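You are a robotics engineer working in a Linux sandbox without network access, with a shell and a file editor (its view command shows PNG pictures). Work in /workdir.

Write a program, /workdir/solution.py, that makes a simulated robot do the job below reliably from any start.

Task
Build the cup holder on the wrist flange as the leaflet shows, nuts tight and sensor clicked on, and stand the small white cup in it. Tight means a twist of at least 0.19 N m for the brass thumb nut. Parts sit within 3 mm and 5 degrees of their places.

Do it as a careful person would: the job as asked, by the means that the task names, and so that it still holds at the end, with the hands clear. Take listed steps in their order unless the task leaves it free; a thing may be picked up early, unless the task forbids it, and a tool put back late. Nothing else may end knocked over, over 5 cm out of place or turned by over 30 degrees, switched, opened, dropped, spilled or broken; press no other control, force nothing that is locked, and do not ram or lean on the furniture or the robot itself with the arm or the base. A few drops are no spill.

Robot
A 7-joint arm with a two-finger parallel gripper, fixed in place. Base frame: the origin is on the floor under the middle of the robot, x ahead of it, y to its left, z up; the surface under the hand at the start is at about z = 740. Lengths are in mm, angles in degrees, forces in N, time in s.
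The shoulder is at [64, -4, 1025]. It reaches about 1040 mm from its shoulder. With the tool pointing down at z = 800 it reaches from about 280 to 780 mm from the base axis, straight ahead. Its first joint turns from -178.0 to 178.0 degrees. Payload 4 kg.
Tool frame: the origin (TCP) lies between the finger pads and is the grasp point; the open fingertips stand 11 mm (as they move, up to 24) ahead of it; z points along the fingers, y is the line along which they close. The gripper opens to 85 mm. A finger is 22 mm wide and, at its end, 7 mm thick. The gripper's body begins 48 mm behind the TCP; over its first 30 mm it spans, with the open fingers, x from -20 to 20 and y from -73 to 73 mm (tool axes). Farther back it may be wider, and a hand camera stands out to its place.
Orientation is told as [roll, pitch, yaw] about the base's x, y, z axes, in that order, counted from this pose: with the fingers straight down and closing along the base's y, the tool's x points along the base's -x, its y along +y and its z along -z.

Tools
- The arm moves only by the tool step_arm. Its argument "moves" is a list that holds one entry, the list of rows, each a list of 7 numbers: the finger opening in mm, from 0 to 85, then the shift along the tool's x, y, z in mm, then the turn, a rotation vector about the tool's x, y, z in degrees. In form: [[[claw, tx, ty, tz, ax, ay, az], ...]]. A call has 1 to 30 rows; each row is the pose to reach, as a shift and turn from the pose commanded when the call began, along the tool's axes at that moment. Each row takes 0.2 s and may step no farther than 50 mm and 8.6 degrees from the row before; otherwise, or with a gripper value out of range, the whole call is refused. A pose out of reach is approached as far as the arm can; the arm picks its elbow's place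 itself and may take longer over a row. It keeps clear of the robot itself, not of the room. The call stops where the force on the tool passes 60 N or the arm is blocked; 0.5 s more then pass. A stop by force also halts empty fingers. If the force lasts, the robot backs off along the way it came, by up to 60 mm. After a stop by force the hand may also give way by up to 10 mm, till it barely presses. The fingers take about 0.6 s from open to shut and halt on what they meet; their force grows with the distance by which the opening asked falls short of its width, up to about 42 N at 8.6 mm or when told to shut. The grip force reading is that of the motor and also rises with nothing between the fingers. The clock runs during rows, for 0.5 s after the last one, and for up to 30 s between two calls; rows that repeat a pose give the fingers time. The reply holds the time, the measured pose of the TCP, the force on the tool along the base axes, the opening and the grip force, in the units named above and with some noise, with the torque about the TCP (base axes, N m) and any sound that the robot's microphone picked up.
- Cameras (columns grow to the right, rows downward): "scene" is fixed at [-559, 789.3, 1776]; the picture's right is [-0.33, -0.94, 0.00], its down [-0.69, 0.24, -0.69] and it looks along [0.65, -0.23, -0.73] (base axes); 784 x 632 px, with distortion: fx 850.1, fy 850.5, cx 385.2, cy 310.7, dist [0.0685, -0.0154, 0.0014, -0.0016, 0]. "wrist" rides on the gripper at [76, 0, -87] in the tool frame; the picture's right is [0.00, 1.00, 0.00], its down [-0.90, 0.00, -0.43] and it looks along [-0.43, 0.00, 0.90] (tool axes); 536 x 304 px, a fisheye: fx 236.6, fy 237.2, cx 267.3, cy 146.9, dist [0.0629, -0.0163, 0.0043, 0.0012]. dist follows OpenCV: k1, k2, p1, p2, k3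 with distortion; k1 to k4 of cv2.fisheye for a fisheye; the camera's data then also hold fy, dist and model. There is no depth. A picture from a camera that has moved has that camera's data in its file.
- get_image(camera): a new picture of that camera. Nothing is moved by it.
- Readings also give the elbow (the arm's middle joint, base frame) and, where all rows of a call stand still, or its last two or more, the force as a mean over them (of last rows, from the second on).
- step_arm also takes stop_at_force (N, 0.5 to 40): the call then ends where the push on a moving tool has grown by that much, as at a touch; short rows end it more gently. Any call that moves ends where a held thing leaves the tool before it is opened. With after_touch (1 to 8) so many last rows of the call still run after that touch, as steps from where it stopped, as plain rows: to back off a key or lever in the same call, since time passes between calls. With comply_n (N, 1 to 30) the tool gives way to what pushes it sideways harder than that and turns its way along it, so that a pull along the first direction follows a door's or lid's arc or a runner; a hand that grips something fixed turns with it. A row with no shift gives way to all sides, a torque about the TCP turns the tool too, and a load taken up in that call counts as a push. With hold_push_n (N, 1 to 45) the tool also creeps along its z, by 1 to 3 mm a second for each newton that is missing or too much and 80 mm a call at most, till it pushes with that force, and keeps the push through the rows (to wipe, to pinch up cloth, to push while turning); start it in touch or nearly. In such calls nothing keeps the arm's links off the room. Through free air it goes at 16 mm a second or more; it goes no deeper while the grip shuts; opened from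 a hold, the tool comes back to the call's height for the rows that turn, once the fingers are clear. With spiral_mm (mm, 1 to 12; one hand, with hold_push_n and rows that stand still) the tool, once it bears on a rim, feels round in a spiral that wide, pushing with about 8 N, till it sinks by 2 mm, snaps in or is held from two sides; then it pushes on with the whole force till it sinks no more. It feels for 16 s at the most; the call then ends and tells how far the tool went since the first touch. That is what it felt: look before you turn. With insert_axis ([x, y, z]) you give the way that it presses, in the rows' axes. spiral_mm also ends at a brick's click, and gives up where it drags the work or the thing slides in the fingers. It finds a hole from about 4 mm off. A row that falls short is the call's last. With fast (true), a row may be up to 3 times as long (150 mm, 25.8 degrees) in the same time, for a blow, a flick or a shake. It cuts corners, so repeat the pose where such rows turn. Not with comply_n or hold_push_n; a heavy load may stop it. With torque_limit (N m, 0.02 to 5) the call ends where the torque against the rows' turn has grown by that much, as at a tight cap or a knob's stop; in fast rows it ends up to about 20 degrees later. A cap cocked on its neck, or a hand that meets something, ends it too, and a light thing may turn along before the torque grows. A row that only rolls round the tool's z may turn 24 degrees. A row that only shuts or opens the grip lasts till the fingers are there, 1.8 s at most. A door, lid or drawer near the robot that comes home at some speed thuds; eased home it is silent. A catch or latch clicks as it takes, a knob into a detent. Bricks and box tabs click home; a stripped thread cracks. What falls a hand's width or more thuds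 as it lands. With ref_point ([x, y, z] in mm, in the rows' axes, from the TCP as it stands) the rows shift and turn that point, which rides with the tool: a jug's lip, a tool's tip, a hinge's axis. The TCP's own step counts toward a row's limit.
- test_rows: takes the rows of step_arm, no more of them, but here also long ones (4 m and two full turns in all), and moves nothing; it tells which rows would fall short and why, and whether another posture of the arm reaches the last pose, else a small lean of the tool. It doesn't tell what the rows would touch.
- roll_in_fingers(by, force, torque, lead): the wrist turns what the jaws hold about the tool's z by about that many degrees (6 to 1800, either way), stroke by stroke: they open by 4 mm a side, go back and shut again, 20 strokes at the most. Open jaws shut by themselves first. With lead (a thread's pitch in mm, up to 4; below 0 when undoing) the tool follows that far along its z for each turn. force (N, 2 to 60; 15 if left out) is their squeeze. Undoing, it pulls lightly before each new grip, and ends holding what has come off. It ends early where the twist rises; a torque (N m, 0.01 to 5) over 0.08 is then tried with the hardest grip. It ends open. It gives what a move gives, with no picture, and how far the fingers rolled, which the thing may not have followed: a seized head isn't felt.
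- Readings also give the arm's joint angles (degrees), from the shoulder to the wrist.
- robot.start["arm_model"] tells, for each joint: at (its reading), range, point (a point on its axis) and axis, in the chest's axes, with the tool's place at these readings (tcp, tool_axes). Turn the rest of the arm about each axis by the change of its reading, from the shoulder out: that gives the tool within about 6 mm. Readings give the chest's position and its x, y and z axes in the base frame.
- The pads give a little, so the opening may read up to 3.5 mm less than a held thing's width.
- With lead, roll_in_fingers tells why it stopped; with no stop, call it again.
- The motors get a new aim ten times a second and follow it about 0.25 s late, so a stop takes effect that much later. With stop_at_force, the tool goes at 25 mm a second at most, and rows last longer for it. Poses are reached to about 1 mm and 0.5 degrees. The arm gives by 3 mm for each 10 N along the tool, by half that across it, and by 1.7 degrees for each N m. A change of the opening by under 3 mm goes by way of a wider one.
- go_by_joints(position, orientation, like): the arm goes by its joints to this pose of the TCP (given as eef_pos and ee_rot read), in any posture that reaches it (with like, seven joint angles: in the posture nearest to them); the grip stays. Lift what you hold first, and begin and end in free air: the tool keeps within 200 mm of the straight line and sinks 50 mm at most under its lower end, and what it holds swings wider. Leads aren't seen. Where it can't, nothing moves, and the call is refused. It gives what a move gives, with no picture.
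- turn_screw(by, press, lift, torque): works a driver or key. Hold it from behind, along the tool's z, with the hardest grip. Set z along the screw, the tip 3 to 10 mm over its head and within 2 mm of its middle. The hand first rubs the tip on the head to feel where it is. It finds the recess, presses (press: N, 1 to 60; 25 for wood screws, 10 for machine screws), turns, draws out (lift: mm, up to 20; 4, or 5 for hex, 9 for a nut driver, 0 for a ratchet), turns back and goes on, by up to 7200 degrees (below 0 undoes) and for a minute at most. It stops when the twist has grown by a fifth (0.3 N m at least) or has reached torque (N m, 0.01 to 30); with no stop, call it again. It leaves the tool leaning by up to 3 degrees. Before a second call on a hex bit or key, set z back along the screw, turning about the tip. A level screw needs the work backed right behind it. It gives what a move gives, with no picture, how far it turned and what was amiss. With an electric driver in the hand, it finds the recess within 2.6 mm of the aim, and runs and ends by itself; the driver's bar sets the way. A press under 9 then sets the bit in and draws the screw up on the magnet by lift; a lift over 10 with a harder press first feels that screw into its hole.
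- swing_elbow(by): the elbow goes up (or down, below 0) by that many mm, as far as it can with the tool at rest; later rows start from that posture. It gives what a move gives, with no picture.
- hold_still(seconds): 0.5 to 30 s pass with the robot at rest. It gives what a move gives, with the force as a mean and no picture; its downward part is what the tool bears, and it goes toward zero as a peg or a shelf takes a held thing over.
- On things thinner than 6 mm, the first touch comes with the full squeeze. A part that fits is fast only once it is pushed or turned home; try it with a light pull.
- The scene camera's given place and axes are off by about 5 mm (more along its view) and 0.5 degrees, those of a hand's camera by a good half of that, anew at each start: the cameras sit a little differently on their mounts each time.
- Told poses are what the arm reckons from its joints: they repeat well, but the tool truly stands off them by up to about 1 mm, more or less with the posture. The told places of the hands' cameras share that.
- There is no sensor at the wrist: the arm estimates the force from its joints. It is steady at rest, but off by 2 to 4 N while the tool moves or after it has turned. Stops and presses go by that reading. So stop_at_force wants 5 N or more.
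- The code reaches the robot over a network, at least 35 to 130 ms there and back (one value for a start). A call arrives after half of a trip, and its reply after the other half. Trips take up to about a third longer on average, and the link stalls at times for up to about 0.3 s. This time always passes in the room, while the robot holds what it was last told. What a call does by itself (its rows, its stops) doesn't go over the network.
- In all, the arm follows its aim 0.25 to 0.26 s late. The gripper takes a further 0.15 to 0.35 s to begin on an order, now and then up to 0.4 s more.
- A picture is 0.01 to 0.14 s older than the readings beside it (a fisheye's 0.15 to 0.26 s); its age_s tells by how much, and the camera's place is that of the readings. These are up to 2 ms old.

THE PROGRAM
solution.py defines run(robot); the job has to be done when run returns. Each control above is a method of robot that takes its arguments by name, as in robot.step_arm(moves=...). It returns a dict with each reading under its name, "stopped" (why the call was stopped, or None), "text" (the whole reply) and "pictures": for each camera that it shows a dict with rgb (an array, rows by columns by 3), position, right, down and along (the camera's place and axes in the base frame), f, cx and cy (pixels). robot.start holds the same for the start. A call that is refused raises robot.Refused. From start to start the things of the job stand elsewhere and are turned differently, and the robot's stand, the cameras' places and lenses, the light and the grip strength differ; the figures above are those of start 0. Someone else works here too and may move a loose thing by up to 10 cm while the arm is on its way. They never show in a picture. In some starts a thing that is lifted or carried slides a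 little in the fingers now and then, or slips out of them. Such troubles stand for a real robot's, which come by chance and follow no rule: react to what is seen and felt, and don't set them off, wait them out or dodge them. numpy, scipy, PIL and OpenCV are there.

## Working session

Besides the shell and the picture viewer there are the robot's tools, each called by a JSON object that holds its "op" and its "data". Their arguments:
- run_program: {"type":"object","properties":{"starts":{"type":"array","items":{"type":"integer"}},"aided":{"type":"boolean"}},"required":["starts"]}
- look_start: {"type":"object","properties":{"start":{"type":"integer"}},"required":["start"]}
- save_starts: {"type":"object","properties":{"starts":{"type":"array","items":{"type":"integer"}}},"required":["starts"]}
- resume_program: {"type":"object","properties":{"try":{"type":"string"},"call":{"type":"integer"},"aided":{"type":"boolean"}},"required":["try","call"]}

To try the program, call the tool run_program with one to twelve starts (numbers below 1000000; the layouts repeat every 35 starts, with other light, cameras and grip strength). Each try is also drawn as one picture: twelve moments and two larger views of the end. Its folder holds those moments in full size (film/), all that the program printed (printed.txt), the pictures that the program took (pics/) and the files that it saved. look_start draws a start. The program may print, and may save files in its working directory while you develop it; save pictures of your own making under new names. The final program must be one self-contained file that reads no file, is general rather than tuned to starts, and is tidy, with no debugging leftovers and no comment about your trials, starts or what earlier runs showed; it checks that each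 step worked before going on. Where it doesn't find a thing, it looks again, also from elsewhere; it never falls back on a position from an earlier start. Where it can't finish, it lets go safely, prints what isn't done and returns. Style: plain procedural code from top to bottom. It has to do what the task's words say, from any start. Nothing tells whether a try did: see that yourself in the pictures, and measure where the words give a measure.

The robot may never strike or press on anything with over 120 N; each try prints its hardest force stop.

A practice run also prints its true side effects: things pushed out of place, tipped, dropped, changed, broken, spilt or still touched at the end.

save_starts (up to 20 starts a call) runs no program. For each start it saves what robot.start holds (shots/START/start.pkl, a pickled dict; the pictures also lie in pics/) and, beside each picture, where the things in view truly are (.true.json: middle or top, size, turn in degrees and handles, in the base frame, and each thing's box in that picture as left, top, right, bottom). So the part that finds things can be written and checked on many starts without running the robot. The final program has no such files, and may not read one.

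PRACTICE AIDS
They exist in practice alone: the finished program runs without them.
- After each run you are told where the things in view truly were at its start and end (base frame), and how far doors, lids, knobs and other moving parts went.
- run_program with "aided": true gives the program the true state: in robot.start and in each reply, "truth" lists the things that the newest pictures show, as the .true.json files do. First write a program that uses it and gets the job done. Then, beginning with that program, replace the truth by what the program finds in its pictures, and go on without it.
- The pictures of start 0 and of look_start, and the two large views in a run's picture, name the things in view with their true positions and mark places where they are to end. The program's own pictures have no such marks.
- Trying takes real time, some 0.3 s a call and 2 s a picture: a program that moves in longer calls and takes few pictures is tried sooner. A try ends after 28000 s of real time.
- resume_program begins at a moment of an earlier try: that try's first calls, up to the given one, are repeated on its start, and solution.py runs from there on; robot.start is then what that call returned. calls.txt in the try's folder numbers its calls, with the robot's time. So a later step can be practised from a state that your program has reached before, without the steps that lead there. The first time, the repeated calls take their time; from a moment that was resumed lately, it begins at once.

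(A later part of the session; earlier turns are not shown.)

View /workdir/runs/020_start11/film.png

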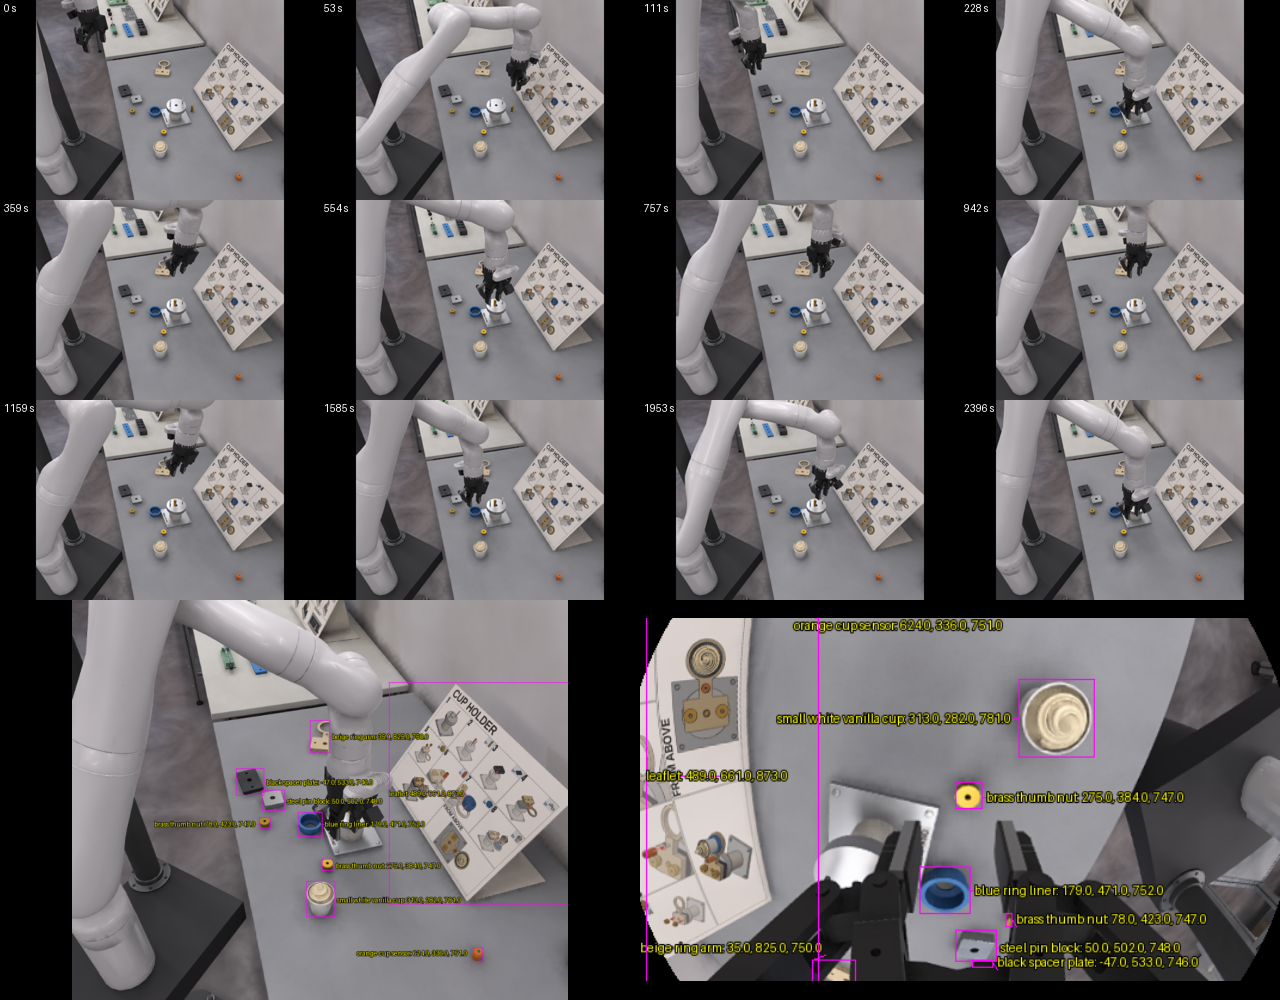

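```bash
cd /workdir && wc -l src/* && cat build.sh && cat src/a_model.py
```

```text
  292 src/a_model.py
  173 src/b_vision.py
  202 src/c_motion.py
  624 src/d_work.py
   24 src/x_drop.py
   47 src/z_dev.py
 1362 total
#!/bin/bash
cd /workdir/src
if [ "$1" = final ]; then cat a_model.py b_vision.py c_motion.py d_work.py | grep -v '#DEV$' > ../solution.py; else cat a_model.py b_vision.py c_motion.py d_work.py z_dev.py > ../solution.py; fi
cd ..; python -m py_compile solution.py; wc -l solution.py
"""Builds the cup holder on the tool stand's flange and stands the cup in it.

Lengths are in mm, angles in degrees. A pose is (x, y, z, roll, pitch, yaw) in the base frame. A thing's
origin is the middle of its underside; the hand's is the TCP, with all angles 0 when it points down.
"""
import itertools
import re

import cv2
import numpy as np
from scipy.optimize import least_squares
from scipy.spatial import cKDTree
from scipy.spatial.transform import Rotation

TABLE = 740.0
TIGHT = 0.19
DOWN = np.diag([-1.0, 1.0, -1.0])
UP = np.array([0.0, 0.0, 1.0])

state = {}
places = {}
mounted = []
doubtful = set()


# ---------------------------------------------------------------- geometry

def axes(pose):
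    (ca, cb, cc), (sa, sb, sc) = heading(pose[3:]).tolist()
    return np.array([[cb * cc, sa * sb * cc - ca * sc, ca * sb * cc + sa * sc],
                     [cb * sc, sa * sb * sc + ca * cc, ca * sb * sc - sa * cc],
                     [-sb, sa * cb, ca * cb]])


def pose_of(point, matrix):
    angles = np.arctan2([matrix[2, 1], -matrix[2, 0], matrix[1, 0]],
                        [matrix[2, 2], np.hypot(matrix[0, 0], matrix[1, 0]), matrix[0, 0]])
    return np.concatenate([point, np.degrees(angles)])


def put(pose, points):
    return np.asarray(points) @ axes(pose).T + pose[:3]


def compose(pose, local):
    return pose_of(put(pose, local[:3]), axes(pose) @ axes(local))


def inverse(pose):
    return pose_of(-axes(pose).T @ pose[:3], axes(pose).T)


def upright(x, y, z, yaw=0.0):
    return np.array([x, y, z, 0, 0, yaw], float)


def raised(pose, height):
    return pose + upright(0, 0, height)


def heading(angle):
    return np.array([np.cos(np.radians(angle)), np.sin(np.radians(angle))])


def bearing(vector):
    return np.degrees(np.arctan2(vector[1], vector[0]))


def wrap(angle):
    return (angle + 180) % 360 - 180


def apart(a, b):
    return np.hypot(a[0] - b[0], a[1] - b[1])


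def ring(radius, z, x=0.0, y=0.0, n=24):
    return np.c_[(radius * heading(np.arange(n) * 360 / n)).T + [x, y], np.full(n, z)]


def line(start, end, n):
    return np.linspace(start, end, 2 * n + 1)[1::2]


def frame(half_x, half_y, z, n=8):
    corners = [(half_x, -half_y, z), (half_x, half_y, z), (-half_x, half_y, z), (-half_x, -half_y, z)]
    return np.vstack([line(corners[i - 1], corners[i], n) for i in range(4)])


def slab(x0, x1, y0, y1, z, gap=6):
    xs, ys = (np.linspace(a, b, int((b - a) / gap) + 2) for a, b in ((x0, x1), (y0, y1)))
    return np.array(list(itertools.product(xs, ys, [z])))


def disc(radius, z, x=0.0):
    return np.vstack([ring(r, z, x, n=int(r * 1.5) + 6) for r in np.arange(radius, 0, -7)])


def lathe(profile):
    """Points on the skin of a round thing."""
    corners = np.array([(1, profile[0][1])] + profile + [(1, profile[-1][1])], float)
    steps = np.vstack([np.linspace(a, b, int(apart(a, b) / 7) + 2)[1:] for a, b in zip(corners, corners[1:])])
    return np.vstack([ring(radius, z, n=4 * int(radius / 3 + 1)) for radius, z in steps])


def on_board(points):
    """Points of the leaflet's leaning board, given across it and up it."""
    points = np.asarray(points, float)
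    return points[:, :1] * [1, 0, 0] + points[:, 1:2] * [0, 0.454, 0.891]


# ---------------------------------------------------------------- models of the things
# An edge sample is: point, tangent, a face's normal, and the range of that normal's cosine to the
# line of sight in which the edge shows.

def edge(points, tangents, normals=UP, shows=(0.05, 2)):
    return np.hstack([points] + [np.broadcast_to(a, (len(points), len(np.atleast_2d(a)[0])))
                                 for a in (tangents, normals, shows)])


def rim(radius, z, x=0.0, y=0.0, n=32):
    return edge(ring(radius, z, x, y, n), np.cross(UP, ring(1, 0, n=n)))


def foot(radius, z, x=0.0, n=32):
    return edge(ring(radius, z, x, n=n), np.cross(UP, ring(1, 0, n=n)), ring(1, 0, n=n), (0.15, 2))


def flanks(radius, heights):
    return np.vstack([edge(ring(radius, z, n=72), UP, ring(1, 0, n=72), (-0.045, 0.045)) for z in heights])


def round_edges(profile):
    """The edges of a round thing, for a view from any side."""
    samples = []
    for a, b in zip(profile, profile[1:]):
        for radius, z in (a, b):
            n = int(radius) + 10
            normals = ring(b[1] - a[1], a[0] - b[0], n=n) / apart(a, b)
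            samples.append(edge(ring(radius, z, n=n), np.cross(UP, ring(1, 0, n=n)), normals, (0.15, 2)))
        if b[1] > a[1] + 3:
            samples += [flanks(radius, [z]) for radius, z in line(a, b, int(apart(a, b) / 3))]
    return np.vstack(samples)


def ledge(start, end, top, bottom=None, n=8):
    """A straight upper edge, with the thing to its left, and the edge at its foot."""
    along = np.r_[np.subtract(end, start), 0] / apart(start, end)
    samples = edge(line((*start, top), (*end, top), n), along)
    if bottom is None:
        return samples
    return np.vstack([samples, edge(line((*start, bottom), (*end, bottom), n), along, np.cross(along, UP), (0.15, 2))])


def ledges(half_x, half_y, top, bottom=None, n=10, corner=4):
    x, y, u, v = half_x, half_y, half_x - corner, half_y - corner
    sides = [((x, -v), (x, v)), ((u, y), (-u, y)), ((-x, v), (-x, -v)), ((-u, -y), (u, -y))]
    return np.vstack([ledge(a, b, top, bottom, n) for a, b in sides])


ARM_EDGES = np.vstack([
    ledges(28, 42, 12, 0), rim(6.5, 12, n=16), rim(3.4, 12, y=30, n=12), rim(3.4, 12, y=-30, n=12),
    rim(35, 8, 92, n=40), rim(27.25, 8, 92, n=40), foot(35, 0, 92)])
ARM_EDGES = ARM_EDGES[(abs(ARM_EDGES[:, 0] - 44) > 17) | (abs(ARM_EDGES[:, 1]) > 14)]

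EDGES = {
    'stand': np.vstack([rim(45, 80, n=64), rim(6.25, 80), ledges(60, 60, 7.5, n=14)]),
    'pin': np.vstack([rim(4.8, 40, n=20), foot(5.6, 0.5, n=20), flanks(5.9, (5, 11, 17, 23, 29, 35))]),
    'spacer': np.vstack([ledges(42, 28, 12, 0), rim(6.6, 12, n=16), rim(3.5, 12, 30, n=12), rim(3.5, 12, -30, n=12)]),
    'arm': ARM_EDGES,
    'nut': np.vstack([rim(12.25, 14.6), rim(3, 14.6, n=16), foot(12.25, 4.6)]),
    'sensor': np.vstack([rim(7, 22, n=20), foot(8, 0, n=20), flanks(8, (4, 8, 12, 16))]),
    'liner': np.vstack([rim(29.8, 24, n=40), rim(23.5, 24, n=40)]),
    'cup': np.vstack([rim(28.5, 54.5, n=40), rim(26.25, 54.7, n=48)]),
}

# How a thing looks: (cue, weight, points at which the cue is read).
LOOKS = {
    'stand': [('edge', 0.7, ring(45, 80, n=32)), ('edge', 0.7, frame(60, 60, 7)), ('edge', 0.3, ring(6, 80, n=8)),
              ('edge', 0.2, line((-28, -51, 7), (28, -51, 7), 8)), ('edge', -0.8, ring(18, 80, n=12)),
              ('edge', -0.8, frame(72, 72, 7))],
    'leaflet': [('light', 1, on_board(line((-200, 9), (200, 9), 16))),
                ('light', -1, line((-200, -12, 8), (200, -12, 8), 16)),
                ('light', 1, on_board(list(itertools.product((-203, 203), (9, 60, 120))))),
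                ('light', -1, on_board(list(itertools.product((-220, 220), (9, 60, 120))))),
                ('edge', 1, on_board(line((-200, 60), (200, 60), 24))),
                ('edge', -1, line((-200, -20, 8), (200, -20, 8), 16))],
    'block': [('edge', 1, frame(25, 25, 16, 5)), ('edge', 0.3, ring(6, 16, n=8)),
              ('edge', -0.7, ring(16, 16, n=12)), ('edge', -0.7, frame(36, 36, 16, 5))],
    'arm': [('cream', 0.5, frame(21, 36, 10, 5)), ('cream', 0.5, ring(31, 10, 92, n=16)),
            ('cream', -0.3, ring(19, 10, 92, n=10)), ('cream', -0.3, ring(43, 10, 92, n=16)[np.r_[0:7, 10:16]]),
            ('cream', -0.4, frame(36, 50, 10, 4))],
    'spacer': [('dark', 1, frame(36, 22, 12, 6)), ('dark', -1.5, frame(52, 38, 12, 6)),
               ('edge', 0.5, frame(42, 28, 12, 6)), ('edge', -0.5, frame(52, 38, 12, 6))],
    'cup': [('cream', 0.6, ring(17, 60, n=12)), ('cream', 0.4, ring(7, 72, n=6)), ('cream', -1, ring(36, 54, n=16)),
            ('edge', 0.6, ring(27, 54)), ('edge', -0.6, ring(38, 54))],
    'liner': [('blue', 1, ring(27, 24)), ('blue', -1, ring(39, 24))],
    'nut': [('gleam', 1.2, ring(8, 14, n=12)), ('gleam', -0.4, ring(18, 8, n=16)), ('brass', -1, ring(18, 8, n=16)),
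            ('brass', -0.2, ring(1, 14, n=1))],
    'sensor': [('orange', 0.5, ring(4, 8, n=6)), ('orange', 0.5, ring(5, 18, n=6)), ('orange', -1, ring(16, 8, n=12))],
    'pin': [('brass', 1, np.vstack([ring(2, z, n=4) for z in (8, 18, 34)])), ('brass', -1.6, ring(12, 18, n=16))],
}
YAWS = {'spacer': range(0, 180, 5), 'arm': range(0, 360, 4), 'block': range(0, 90, 6)}

# The round parts: the outline as (radius, height), the rolls at which they can rest, upright first, and
# the cue that shows them when they lie.
PROFILES = {'pin': [(4.8, 0), (6, 1.2), (6, 38.8), (4.8, 40)],
            'nut': [(3, 0), (6, 0), (6, 4.6), (12.25, 4.6), (12.25, 14.6), (3, 14.6)],
            'sensor': [(3, 0), (8, 0), (8, 21.5), (3, 21.5)],
            'liner': [(10, 0), (26, 0), (26.6, 14), (29.8, 14), (29.8, 24), (23.5, 24)],
            'cup': [(19.5, 0), (27, 53), (28.5, 53), (28.5, 54.5), (24, 55), (17, 68), (2, 81)]}
ROLLS = {'pin': (0, 90), 'nut': (0, 90, 180), 'sensor': (0, 90, 180), 'liner': (0, 78, 180), 'cup': (0, 81)}
COLOURS = {'pin': 'gleam', 'nut': 'gleam', 'sensor': 'orange', 'liner': 'blue', 'cup': 'pale'}
FALLEN_EDGES = {kind: round_edges([corner for corner in profile if corner[1] < 55]) for kind, profile in PROFILES.items()}

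# The surfaces that the hand has to keep clear of.
SOLIDS = {
    'stand': np.vstack([slab(-60, 60, -60, 60, 8), ring(72, 11, n=8)[1::2], ring(28, 40), ring(45, 68, n=48),
                        disc(45, 80)]
                       + [ring(3, z, y=y, n=4) for y in (-30, 30) for z in (98, 117)]),
    'leaflet': on_board(slab(-215, 215, 0, 300, 0, 16)),
    'block': slab(-25, 25, -25, 25, 16),
    'arm': np.vstack([slab(-28, 28, -42, 42, 12), slab(28, 60, -12, 12, 12), ring(35, 8, 92, n=40),
                      ring(28, 8, 92, n=32), ring(35, 0, 92, n=40), ring(2, 20, 44.5, n=4)]),
    'spacer': slab(-42, 42, -28, 28, 12),
    **{kind: lathe(profile) for kind, profile in PROFILES.items()},
}


def kind_of(name):
    return name.split()[-1]


def solid(name):
    return put(places[name], SOLIDS[kind_of(name)])


def resting(kind, point, roll, yaw):
    """The pose of a thing that rests on the table at that roll."""
    pose = np.array([point[0], point[1], 0, roll, 0, yaw], float)
    return raised(pose, TABLE - put(pose, SOLIDS[kind])[:, 2].min())


def roll_of(name, pose=None):
    roll = (places[name] if pose is None else pose)[3]
    return min(ROLLS.get(kind_of(name), [0]), key=lambda rest: abs(wrap(roll - rest)))


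def middle(kind, pose):
    return put(pose, PROFILES[kind][-1][1] / 2 * UP)


def rest_round(kind, point, roll, yaw):
    """The pose of a round thing that rests on the table with its middle over the point."""
    return resting(kind, point[:2] - middle(kind, resting(kind, (0, 0), roll, yaw))[:2], roll, yaw)


def lying_look(kind):
    """How a round part looks from above when it lies: its own colour within its outline, and none round it."""
    radii, heights = np.transpose(PROFILES[kind])
    along = line(0, heights[-1], 6)
    widths = np.interp(along, heights, radii)
    gap = 4 + radii.max() / 4
    inner = [(side * width, 0, z) for width, z in zip(widths, along) for side in (-0.6, 0.6)]
    outer = [(side * (width + gap), 0, z) for width, z in zip(widths, along) for side in (-1, 1)]
    outer += [(side * radii.max(), 0, z) for z in (-gap, heights[-1] + gap) for side in (-0.5, 0, 0.5)]
    rest = raised(resting(kind, (0, 0), ROLLS[kind][1], 0), -TABLE)
    return [(COLOURS[kind], weight, put(rest, points) * [1, 1, 0] + round(rest[2]) * UP)
            for weight, points in ((1, inner), (-1.2, outer))]


def fingertip(opening):
    """How far the fingertips stand ahead of the TCP."""
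    return np.sqrt(56.7 ** 2 - (opening / 2 - 5.4) ** 2) - 32.2


def finger_boxes(opening):
    """The pad, its joint and the links of one finger, as (low corner, high corner) in tool axes."""
    tip, y = fingertip(opening), opening / 2
    outer = max(y + 31, 67)
    return np.array([[(-11, y, tip - 38), (11, y + 8, tip)],
                     [(-14, y, tip - 55), (14, y + 31, tip - 38)],
                     [(-20, y - 5, tip - 72), (20, (y + 31 + outer) / 2, tip - 53)],
                     [(-20, 0, -104), (20, outer, min(tip - 72, -48))]])


# Half of the gripper's body, its socket, the camera with its bracket and housing, and the wrist.
HAND_BOXES = np.array([[(-38, 0, -220), (38, 38, -103)], [(-54, 0, -122), (0, 18, -84)],
                       [(62, 0, -116), (98, 14, -83)], [(0, 0, -128), (70, 10, -105)],
                       [(0, 0, -165), (77, 50, -142)], [(-55, 0, -370), (55, 55, -220)]], float)
```

```bash
cd /workdir && cat src/b_vision.py
```

```text
# ---------------------------------------------------------------- vision

def camera(view, mount=None):
    """Place and axes of the wrist camera, corrected for the way it sits on its mount."""
    mount = state['mount'] if mount is None else mount
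    matrix = view['axes'] @ Rotation.from_rotvec(mount[3:], degrees=True).as_matrix()
    return view['position'] + view['axes'] @ mount[:3], matrix


def project(view, points, mount=None):
    position, matrix = camera(view, mount)
    local = (points - position) @ matrix
    radius = np.hypot(local[..., 0], local[..., 1]) + 1e-9
    angle = np.minimum(np.arctan2(radius, local[..., 2]), 1.5)
    scale = angle * np.polyval([*view['dist'][::-1], 1], angle ** 2) / radius
    return local[..., :2] * scale[..., None] * [view['f'], view['fy']] + [view['cx'], view['cy']]


def sample(image, pixels):
    pixels = np.atleast_2d(pixels).astype(np.float32)
    return cv2.remap(image, np.atleast_2d(pixels[..., 0]), np.atleast_2d(pixels[..., 1]), cv2.INTER_LINEAR)


def make_view(picture, hand, opening):
    u, _, v = np.linalg.svd(np.array([picture[key] for key in ('right', 'down', 'along')], float).T)
    return dict(picture, axes=u @ v, rgb=picture['rgb'].astype(np.float32), hand=hand, opening=opening)


def ramp(value, zero, one):
    return np.clip((value - zero) / (one - zero), 0, 1)


def cues(view):
    """Maps of colour, lightness and edges, all taken against the table's own colour."""
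    if 'cues' not in view:
        image = (cv2.GaussianBlur(view['rgb'], (0, 0), 0.7) + 2) / state['table colour']
        red, green, blue = cv2.split(image.astype(np.float32))
        warmth = (red - blue) / (red + blue)
        hue = (red - green) / np.maximum(red - blue, 0.01)
        light = np.log((red + green + blue) / 3)
        slope = np.hypot(cv2.Sobel(light, -1, 1, 0), cv2.Sobel(light, -1, 0, 1)) / 8
        brass = ramp(warmth, 0.14, 0.3) * ramp(hue, 0.52, 0.42)
        glare = ramp(view['rgb'][..., :2].min(axis=2), 225, 245) * ramp(light - cv2.blur(light, (31, 31)), 0, 0.08)
        view['cues'] = {
            'brass': brass,
            'gleam': np.maximum(brass, 0.8 * glare),
            'orange': ramp(warmth, 0.12, 0.3) * ramp(hue, 0.42, 0.52),
            'green': ramp((green - red) / (green + red), -0.12, 0),
            'pale': np.maximum(ramp(light, 0.1, 0.3), ramp(warmth, 0.04, 0.1)) * ramp(warmth, 0.36, 0.26),
            'blue': ramp(warmth, -0.1, -0.3),
            'dark': ramp(light, -0.08, -0.5) * ramp(abs(warmth), 0.25, 0.1),
            'cream': 0.6 * ramp(warmth, 0.02, 0.11) * ramp(warmth, 0.36, 0.26) + np.clip(2 * light, -0.3, 0.7),
            'light': np.clip(3 * light, -0.6, 1.5),
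            'edge': cv2.GaussianBlur(slope ** 2 / (slope ** 2 + 0.02 ** 2), (0, 0), 1.0)}
    return view['cues']


def open_sight(view, screens=()):
    """A map that is 1 where neither the fingers nor one of the named things stand in the picture."""
    rows, columns = np.indices(view['rgb'].shape[:2])
    sight = (np.hypot(columns - view['cx'], rows - view['cy']) < 1.08 * view['f']).astype(np.float32)
    bodies = []
    for box, side in itertools.product(finger_boxes(view['opening']), (-1, 1)):
        corners = np.array(list(itertools.product(*(box + [[-1], [1]]).T))) * [1, side, 1]
        bodies.append(put(view['hand'], corners @ DOWN))
    for name in screens:
        points = solid(name)
        bodies.append(points[points[:, 2] > TABLE + 30] if name == 'stand' else points)
    for points in bodies:
        cv2.fillConvexPoly(sight, cv2.convexHull(project(view, points).astype(np.int32)), 0)
    return cv2.erode(sight, np.ones((3, 3), np.uint8))


def mosaic(views, sights, cue, origin, size, step, z):
    """A cue's mean over the views on a square grid at height z; nearer views count for more."""
    coarse = (np.arange(size // 4) * 4 + 1.5) * step
    points = np.dstack(np.meshgrid(origin[0] + coarse, origin[1] + coarse) + (np.full((len(coarse),) * 2, z),))
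    total, weight = 0, 0.02
    for view, sight in zip(views, sights):
        pixels = cv2.resize(project(view, points).astype(np.float32), (size, size))
        nearness = (350 / np.linalg.norm(points - view['position'], axis=2)) ** 4
        share = sample(sight, pixels) * cv2.resize(nearness.astype(np.float32), (size, size))
        total, weight = total + share * sample(cues(view)[cue], pixels), weight + share
    return total / weight


def search(looks, views, centre, half, screens=(), taken=(), yaws=(0,)):
    """The pose round the centre that has the looks most, and how much so (about 0 to 1)."""
    span = max(abs(points[:, :2]).max() for _, _, points in looks)
    step = 2 if span < 45 else 3 if span < 150 else 5
    margin, inner = int(span * 1.42 / step) + 3, int(half / step / 2) * 4 + 4
    size = (inner + 2 * margin + 3) // 4 * 4
    corner = np.array(centre[:2]) - inner // 2 * step
    sights = [open_sight(view, screens) for view in views]
    layers = {(cue, z): mosaic(views, sights, cue, corner - margin * step, size, step, centre[2] + z)
              for cue, z in {(cue, z) for cue, _, points in looks for z in points[:, 2]}}
    barred = np.zeros((inner, inner), np.float32)
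    for points in taken:
        cv2.fillConvexPoly(barred, cv2.convexHull(((points[:, :2] - corner) / step).astype(np.int32)), 9)
    best = (-9, None)
    for yaw in yaws:
        score = -barred
        for cue, weight, points in looks:
            cells = np.rint(put(upright(0, 0, 0, yaw), points)[:, :2] / step).astype(int) + margin
            score = score + weight / len(points) * sum(layers[cue, z][j:j + inner, i:i + inner]
                                                       for (i, j), z in zip(cells, points[:, 2]))
        j, i = np.unravel_index(np.argmax(cv2.GaussianBlur(score, (0, 0), 0.8)), score.shape)
        if score[j, i] > best[0]:
            best = (score[j, i], upright(*(corner + step * np.array([i, j])), centre[2], yaw))
    return best[1], best[0]


def find_edges(view, sight, samples, pose, mount, reach):
    """For the edge samples in sight: their points, the nearest picture edge, its normal and a weight."""
    points, matrix = put(pose, samples[:, :3]), axes(pose)
    ray = camera(view, mount)[0] - points
    ray = ray @ matrix / np.linalg.norm(ray, axis=1, keepdims=True)
    across = np.linalg.norm(np.cross(ray, samples[:, 3:6]), axis=1) + 1e-9
    facing = (samples[:, 6:9] * ray).sum(1) / across
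    pixels = project(view, points, mount)
    shown = (across > 0.15) & (facing > samples[:, 9]) & (facing < samples[:, 10]) & (sample(sight, pixels)[0] > 0.9)
    along = project(view, points + 0.1 * samples[:, 3:6] @ matrix.T, mount) - pixels
    along /= np.linalg.norm(along, axis=1, keepdims=True) + 1e-9
    normal = along[:, ::-1] * [1, -1]
    offsets = np.arange(-reach - 1, reach + 1.01, 0.25)
    profile = sum(sample(view['rgb'], (pixels + k * along)[:, None] + offsets[:, None] * normal[:, None])
                  for k in (-1, 0, 1)) / 3
    slope = np.linalg.norm(profile[:, 6:] - profile[:, :-6], axis=2)
    before, here, after, offsets = slope[:, :-2], slope[:, 1:-1], slope[:, 2:], offsets[4:-4]
    peaks = here * (here >= before) * (here > after)
    pick = np.arange(len(points)), np.argmax(peaks * np.exp(-0.5 * (offsets / reach) ** 2), axis=1)
    bend = before[pick] - 2 * here[pick] + after[pick] - 1e-6
    offset = offsets[pick[1]] + 0.25 * np.clip(0.5 * (before[pick] - after[pick]) / bend, -1, 1)
    found = pixels + offset[:, None] * normal
    return samples[shown, :3], found[shown], normal[shown], ramp(peaks[pick], 6, 36)[shown] ** 0.5


def fit(samples, views, pose, slack, screens=(), reaches=(4, 3, 2, 1.5, 1.5), mount_slack=np.zeros(6)):
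    """Moves a model onto the pictures' edges. The slack tells how free each number of its pose is, in
    its own axes. Gives the pose, the camera's mount and the share of the edges in sight that agree."""
    slack = np.r_[slack, mount_slack].astype(float)
    sights = [open_sight(view, screens) for view in views]

    def unpack(values):
        change = np.zeros(12)
        change[slack > 0] = values
        return compose(pose, change[:6]), state['mount'] + change[6:]

    def misses(values):
        moved, mount = unpack(values)
        return np.concatenate([((project(view, put(moved, points), mount) - pixels) * normal).sum(1) * weight
                               for view, (points, pixels, normal, weight) in zip(views, found)])

    def costs(values):
        scaled = misses(values) / (reach / 4)
        return np.r_[np.sign(scaled) * np.sqrt(np.log1p(scaled ** 2)) * reach / 4, 0.7 * values / slack[slack > 0]]

    values = np.zeros(np.count_nonzero(slack))
    for reach in reaches:
        found = [find_edges(view, sight, samples, *unpack(values), reach) for view, sight in zip(views, sights)]
        values = least_squares(costs, values, max_nfev=8).x
    weights = np.concatenate([f[3] for f in found])
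    agree = (weights > 0.3) & (abs(misses(values)) < 0.7 * weights)
    return *unpack(values), agree.sum() / max(len(agree), 12)


def table_colour(views, centre):
    points = put(upright(*centre[:2], TABLE), slab(-200, 200, -200, 200, 0, 8))
    pixels = [project(view, points) for view in views]
    colours = [sample(view['rgb'], at)[0][sample(open_sight(view), at)[0] > 0.9] for view, at in zip(views, pixels)]
    return np.median(np.vstack(colours), axis=0) + 2
```

```bash
cd /workdir && cat src/c_motion.py
```

```text
# ---------------------------------------------------------------- motion

class Trouble(Exception):
    """A step did not work as it should."""


def hand():
    return np.r_[state['reading']['eef_pos'], state['reading']['ee_rot']]


def near(a, b, distance, angle):
    return np.linalg.norm(a[:3] - b[:3]) < distance and abs(wrap(a[3:] - b[3:])).max() < angle


def note(reply, aim=None):
    """Keeps the reply, and follows the pose that the arm was last told, which rows count from."""
    state['reading'] = reply
    if aim is None or not near(aim, hand(), 2, 2):
        state['aim'], state['free moves'] = hand(), 0
    else:
        state['free moves'] += 1
        state['aim'] = compose(aim, compose(inverse(aim), hand()) * max(1 / state['free moves'], 0.15))
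    dev_reply(reply)  #DEV
    return reply


def rows_for(poses):
    steps = [compose(inverse(state['aim']), pose) for pose in poses]
    return [[[float(state['opening']), *(DOWN @ step[:3]).tolist(),
              *(DOWN @ Rotation.from_matrix(axes(step)).as_rotvec(degrees=True)).tolist()] for step in steps]]


def follow(poses, **options):
    """Runs through the poses. Gives True where a touch ended the move early."""
    for first in range(0, len(poses), 20):
        chunk = poses[first:first + 20]
        reply = state['robot'].step_arm(moves=rows_for(chunk), **options)
        note(reply, None if reply['stopped'] else chunk[-1])
        check_hold()
        if reply['stopped'] and options:
            return True
        if reply['stopped'] or 'out of reach' in reply['text'] and not near(hand(), chunk[-1], 3, 2):
            raise Trouble('the arm did not get through (%s)' % (reply['stopped'] or 'out of reach'))
    return False


def between(start, end, pace):
    turn = Rotation.from_matrix(axes(start).T @ axes(end)).as_rotvec()
    count = int(max(np.linalg.norm(end[:3] - start[:3]) / pace, np.degrees(np.linalg.norm(turn)) / 8)) + 1
    return [pose_of(start[:3] + share * (end - start)[:3], axes(start) @ Rotation.from_rotvec(share * turn).as_matrix())
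            for share in np.arange(1, count + 1) / count]


def move(*poses, pace=30):
    starts = (state['aim'],) + poses
    follow([row for start, end in zip(starts, poses) for row in between(start, end, pace)])


def feel(pose, pace=2.5, force=6):
    """Goes slowly to the pose. Gives True where the hand touched something first."""
    return follow(between(state['aim'], pose, pace), stop_at_force=force)


def press(force, **options):
    """Bears straight down with that force. Gives the reply's text."""
    reply = note(state['robot'].step_arm(moves=rows_for([state['aim']] * 8), hold_push_n=force, **options))
    check_hold()
    return reply['text']


def grip(opening):
    """Sets the fingers and gives the width that they come to."""
    state['opening'] = opening
    return note(state['robot'].step_arm(moves=rows_for([state['aim']] * 2)), state['aim'])['width']


def check_hold():
    if state['held'] and (state['reading']['width'] < state['held']['width'] - 2.5
                          or 'left' in str(state['reading']['stopped'])):
        name, state['held'] = state['held']['name'], None
        places[name] = upright(*hand()[:2], TABLE)
        doubtful.add(name)
        raise Trouble('the %s slipped out of the fingers' % name)


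def look():
    note(state['robot'].hold_still(seconds=0.5), state['aim'])
    reply = state['robot'].get_image(camera='wrist')
    dev_picture(reply)  #DEV
    return make_view(reply['pictures']['wrist'], hand(), state['reading']['width'])


def backed(pose, distance):
    """The hand's pose, drawn back along its fingers."""
    return compose(pose, upright(0, 0, distance))


def safe_height():
    """The TCP's height at which the fingers and what they hold pass over everything."""
    top = TABLE + (195 if 'cup' in mounted else 150)
    held = state['held']
    return top + max(27, np.linalg.norm(held['pose'][[1, 2]]) + 5 if held else 0)


def over(pose):
    return raised(pose, max(safe_height() - pose[2], 0))


def from_shoulder(pose):
    offset = pose[:2] - state['shoulder'][:2]
    return np.hypot(*offset), bearing(offset)


def posture(pose):
    """With the elbow up: the wrist's radius, its distance from the shoulder, and the last two joints' angles."""
    wrist = backed(pose, 309.5)
    (radius, azimuth), height = from_shoulder(wrist), wrist[2] - state['shoulder'][2]
    stretch = np.hypot(radius, height)
    bend = np.degrees(np.arccos(np.clip((stretch ** 2 + 314 ** 2 - 421 ** 2) / (2 * 314 * stretch), -1, 1)))
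    level, upward = heading(bearing([radius, height]) - bend)
    forearm = np.r_[level * heading(azimuth), upward] @ axes(pose)
    return radius, stretch, np.degrees(np.arccos(-forearm[2])), wrap(180 - bearing(forearm))


def flat_roll(pose):
    """The last joint's angle with the hand hanging straight down at the pose's place and yaw."""
    return wrap(180 + pose[5] - from_shoulder(pose)[1])


def arm_strain(pose):
    """How awkward the pose and the one over it are for the arm; infinite where they are beyond it."""
    radii, stretches, bends, rolls = np.transpose([posture(pose), posture(over(pose))])
    rolls = np.r_[rolls, flat_roll(pose)]
    stretch, roll = stretches.max(), abs(rolls).max()
    if stretch > 728 or radii.min() < 230 or bends.max() > 114 or roll > 168 or np.ptp(rolls) > 90:
        return np.inf
    excesses = np.array([roll - 140, stretch - 700, bends.max() - 104, 2 * (32 - bends.min())])
    return roll / 10 + excesses.clip(0).sum()


def route(target):
    """Poses that swing the hand round the shoulder to the target, near enough to pass the leaflet,
    and turn it the way that the last joint has room for."""
    start = state['aim']
    (radius, azimuth), (end_radius, end_azimuth) = from_shoulder(start), from_shoulder(target)
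    swing, joint = wrap(end_azimuth - azimuth), state['reading']['joint angles'][6]
    turn = swing + flat_roll(target) - joint - wrap(flat_roll(start) - joint)
    first = np.r_[radius, azimuth, start[2:]]
    last = np.r_[end_radius, azimuth + swing, target[2:5], start[5] + turn]
    stops = [first, last]
    if abs(swing) > 8 or abs(turn) > 60 and max(abs(start[4]), abs(target[4])) > 5:
        stops[1:1] = [np.r_[min(stop[0], 620), stop[1:3], 0, 0, stop[5]] for stop in stops]
    poses = []
    for a, b in zip(stops, stops[1:]):
        change = abs(b - a)
        length = np.linalg.norm([change[0], np.radians(change[1]) * max(a[0], b[0]), change[2]])
        for stop in np.linspace(a, b, int(max(length / 40, np.linalg.norm(change[3:]) / 8) + 0.99) + 1)[1:]:
            poses.append(np.r_[state['shoulder'][:2] + stop[0] * heading(stop[1]), stop[2:]])
    return poses + [target]


def in_reach(poses):
    few = poses[:-1][::max(3, len(poses) // 25 + 1)] + poses[-1:]
    reply = state['robot'].test_rows(moves=rows_for(few))
    dev_log('test', reply['text'][:200]) if 'fall short' in reply['text'] else None  #DEV
    return 'fall short' not in reply['text']


def go_elbow_up(target):
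    joints = [from_shoulder(target)[1], 30, 0, 70, 0, 80, flat_roll(target)]
    try:
        reply = state['robot'].go_by_joints(position=target[:3].tolist(), orientation=wrap(target[3:]).tolist(),
                                            like=[float(angle) for angle in joints])
    except state['robot'].Refused as refusal:
        raise Trouble('the arm finds no way (%s)' % refusal)
    state['free moves'] = 9
    if note(reply, target)['stopped']:
        raise Trouble('the arm did not get through (%s)' % reply['stopped'])
    check_hold()


def rise():
    if state['aim'][2] < safe_height() - 3:
        move(over(state['aim']))


def travel(target):
    rise()
    if abs(state['reading']['joint angles'][2]) > 40:
        note(state['robot'].swing_elbow(by=300), state['aim'])
        check_hold()
    if not in_reach(route(target)):
        high = [upright(*(state['shoulder'][:2] + np.clip(radius, 330, 560) * heading(azimuth)), TABLE + 260, pose[5])
                for pose in (state['aim'], target) for radius, azimuth in [from_shoulder(pose)]]
        if in_reach(route(high[0])):
            follow(route(high[0]))
        go_elbow_up(high[1])
        if not in_reach(route(target)):
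            go_elbow_up(target)
    follow(route(target))
```

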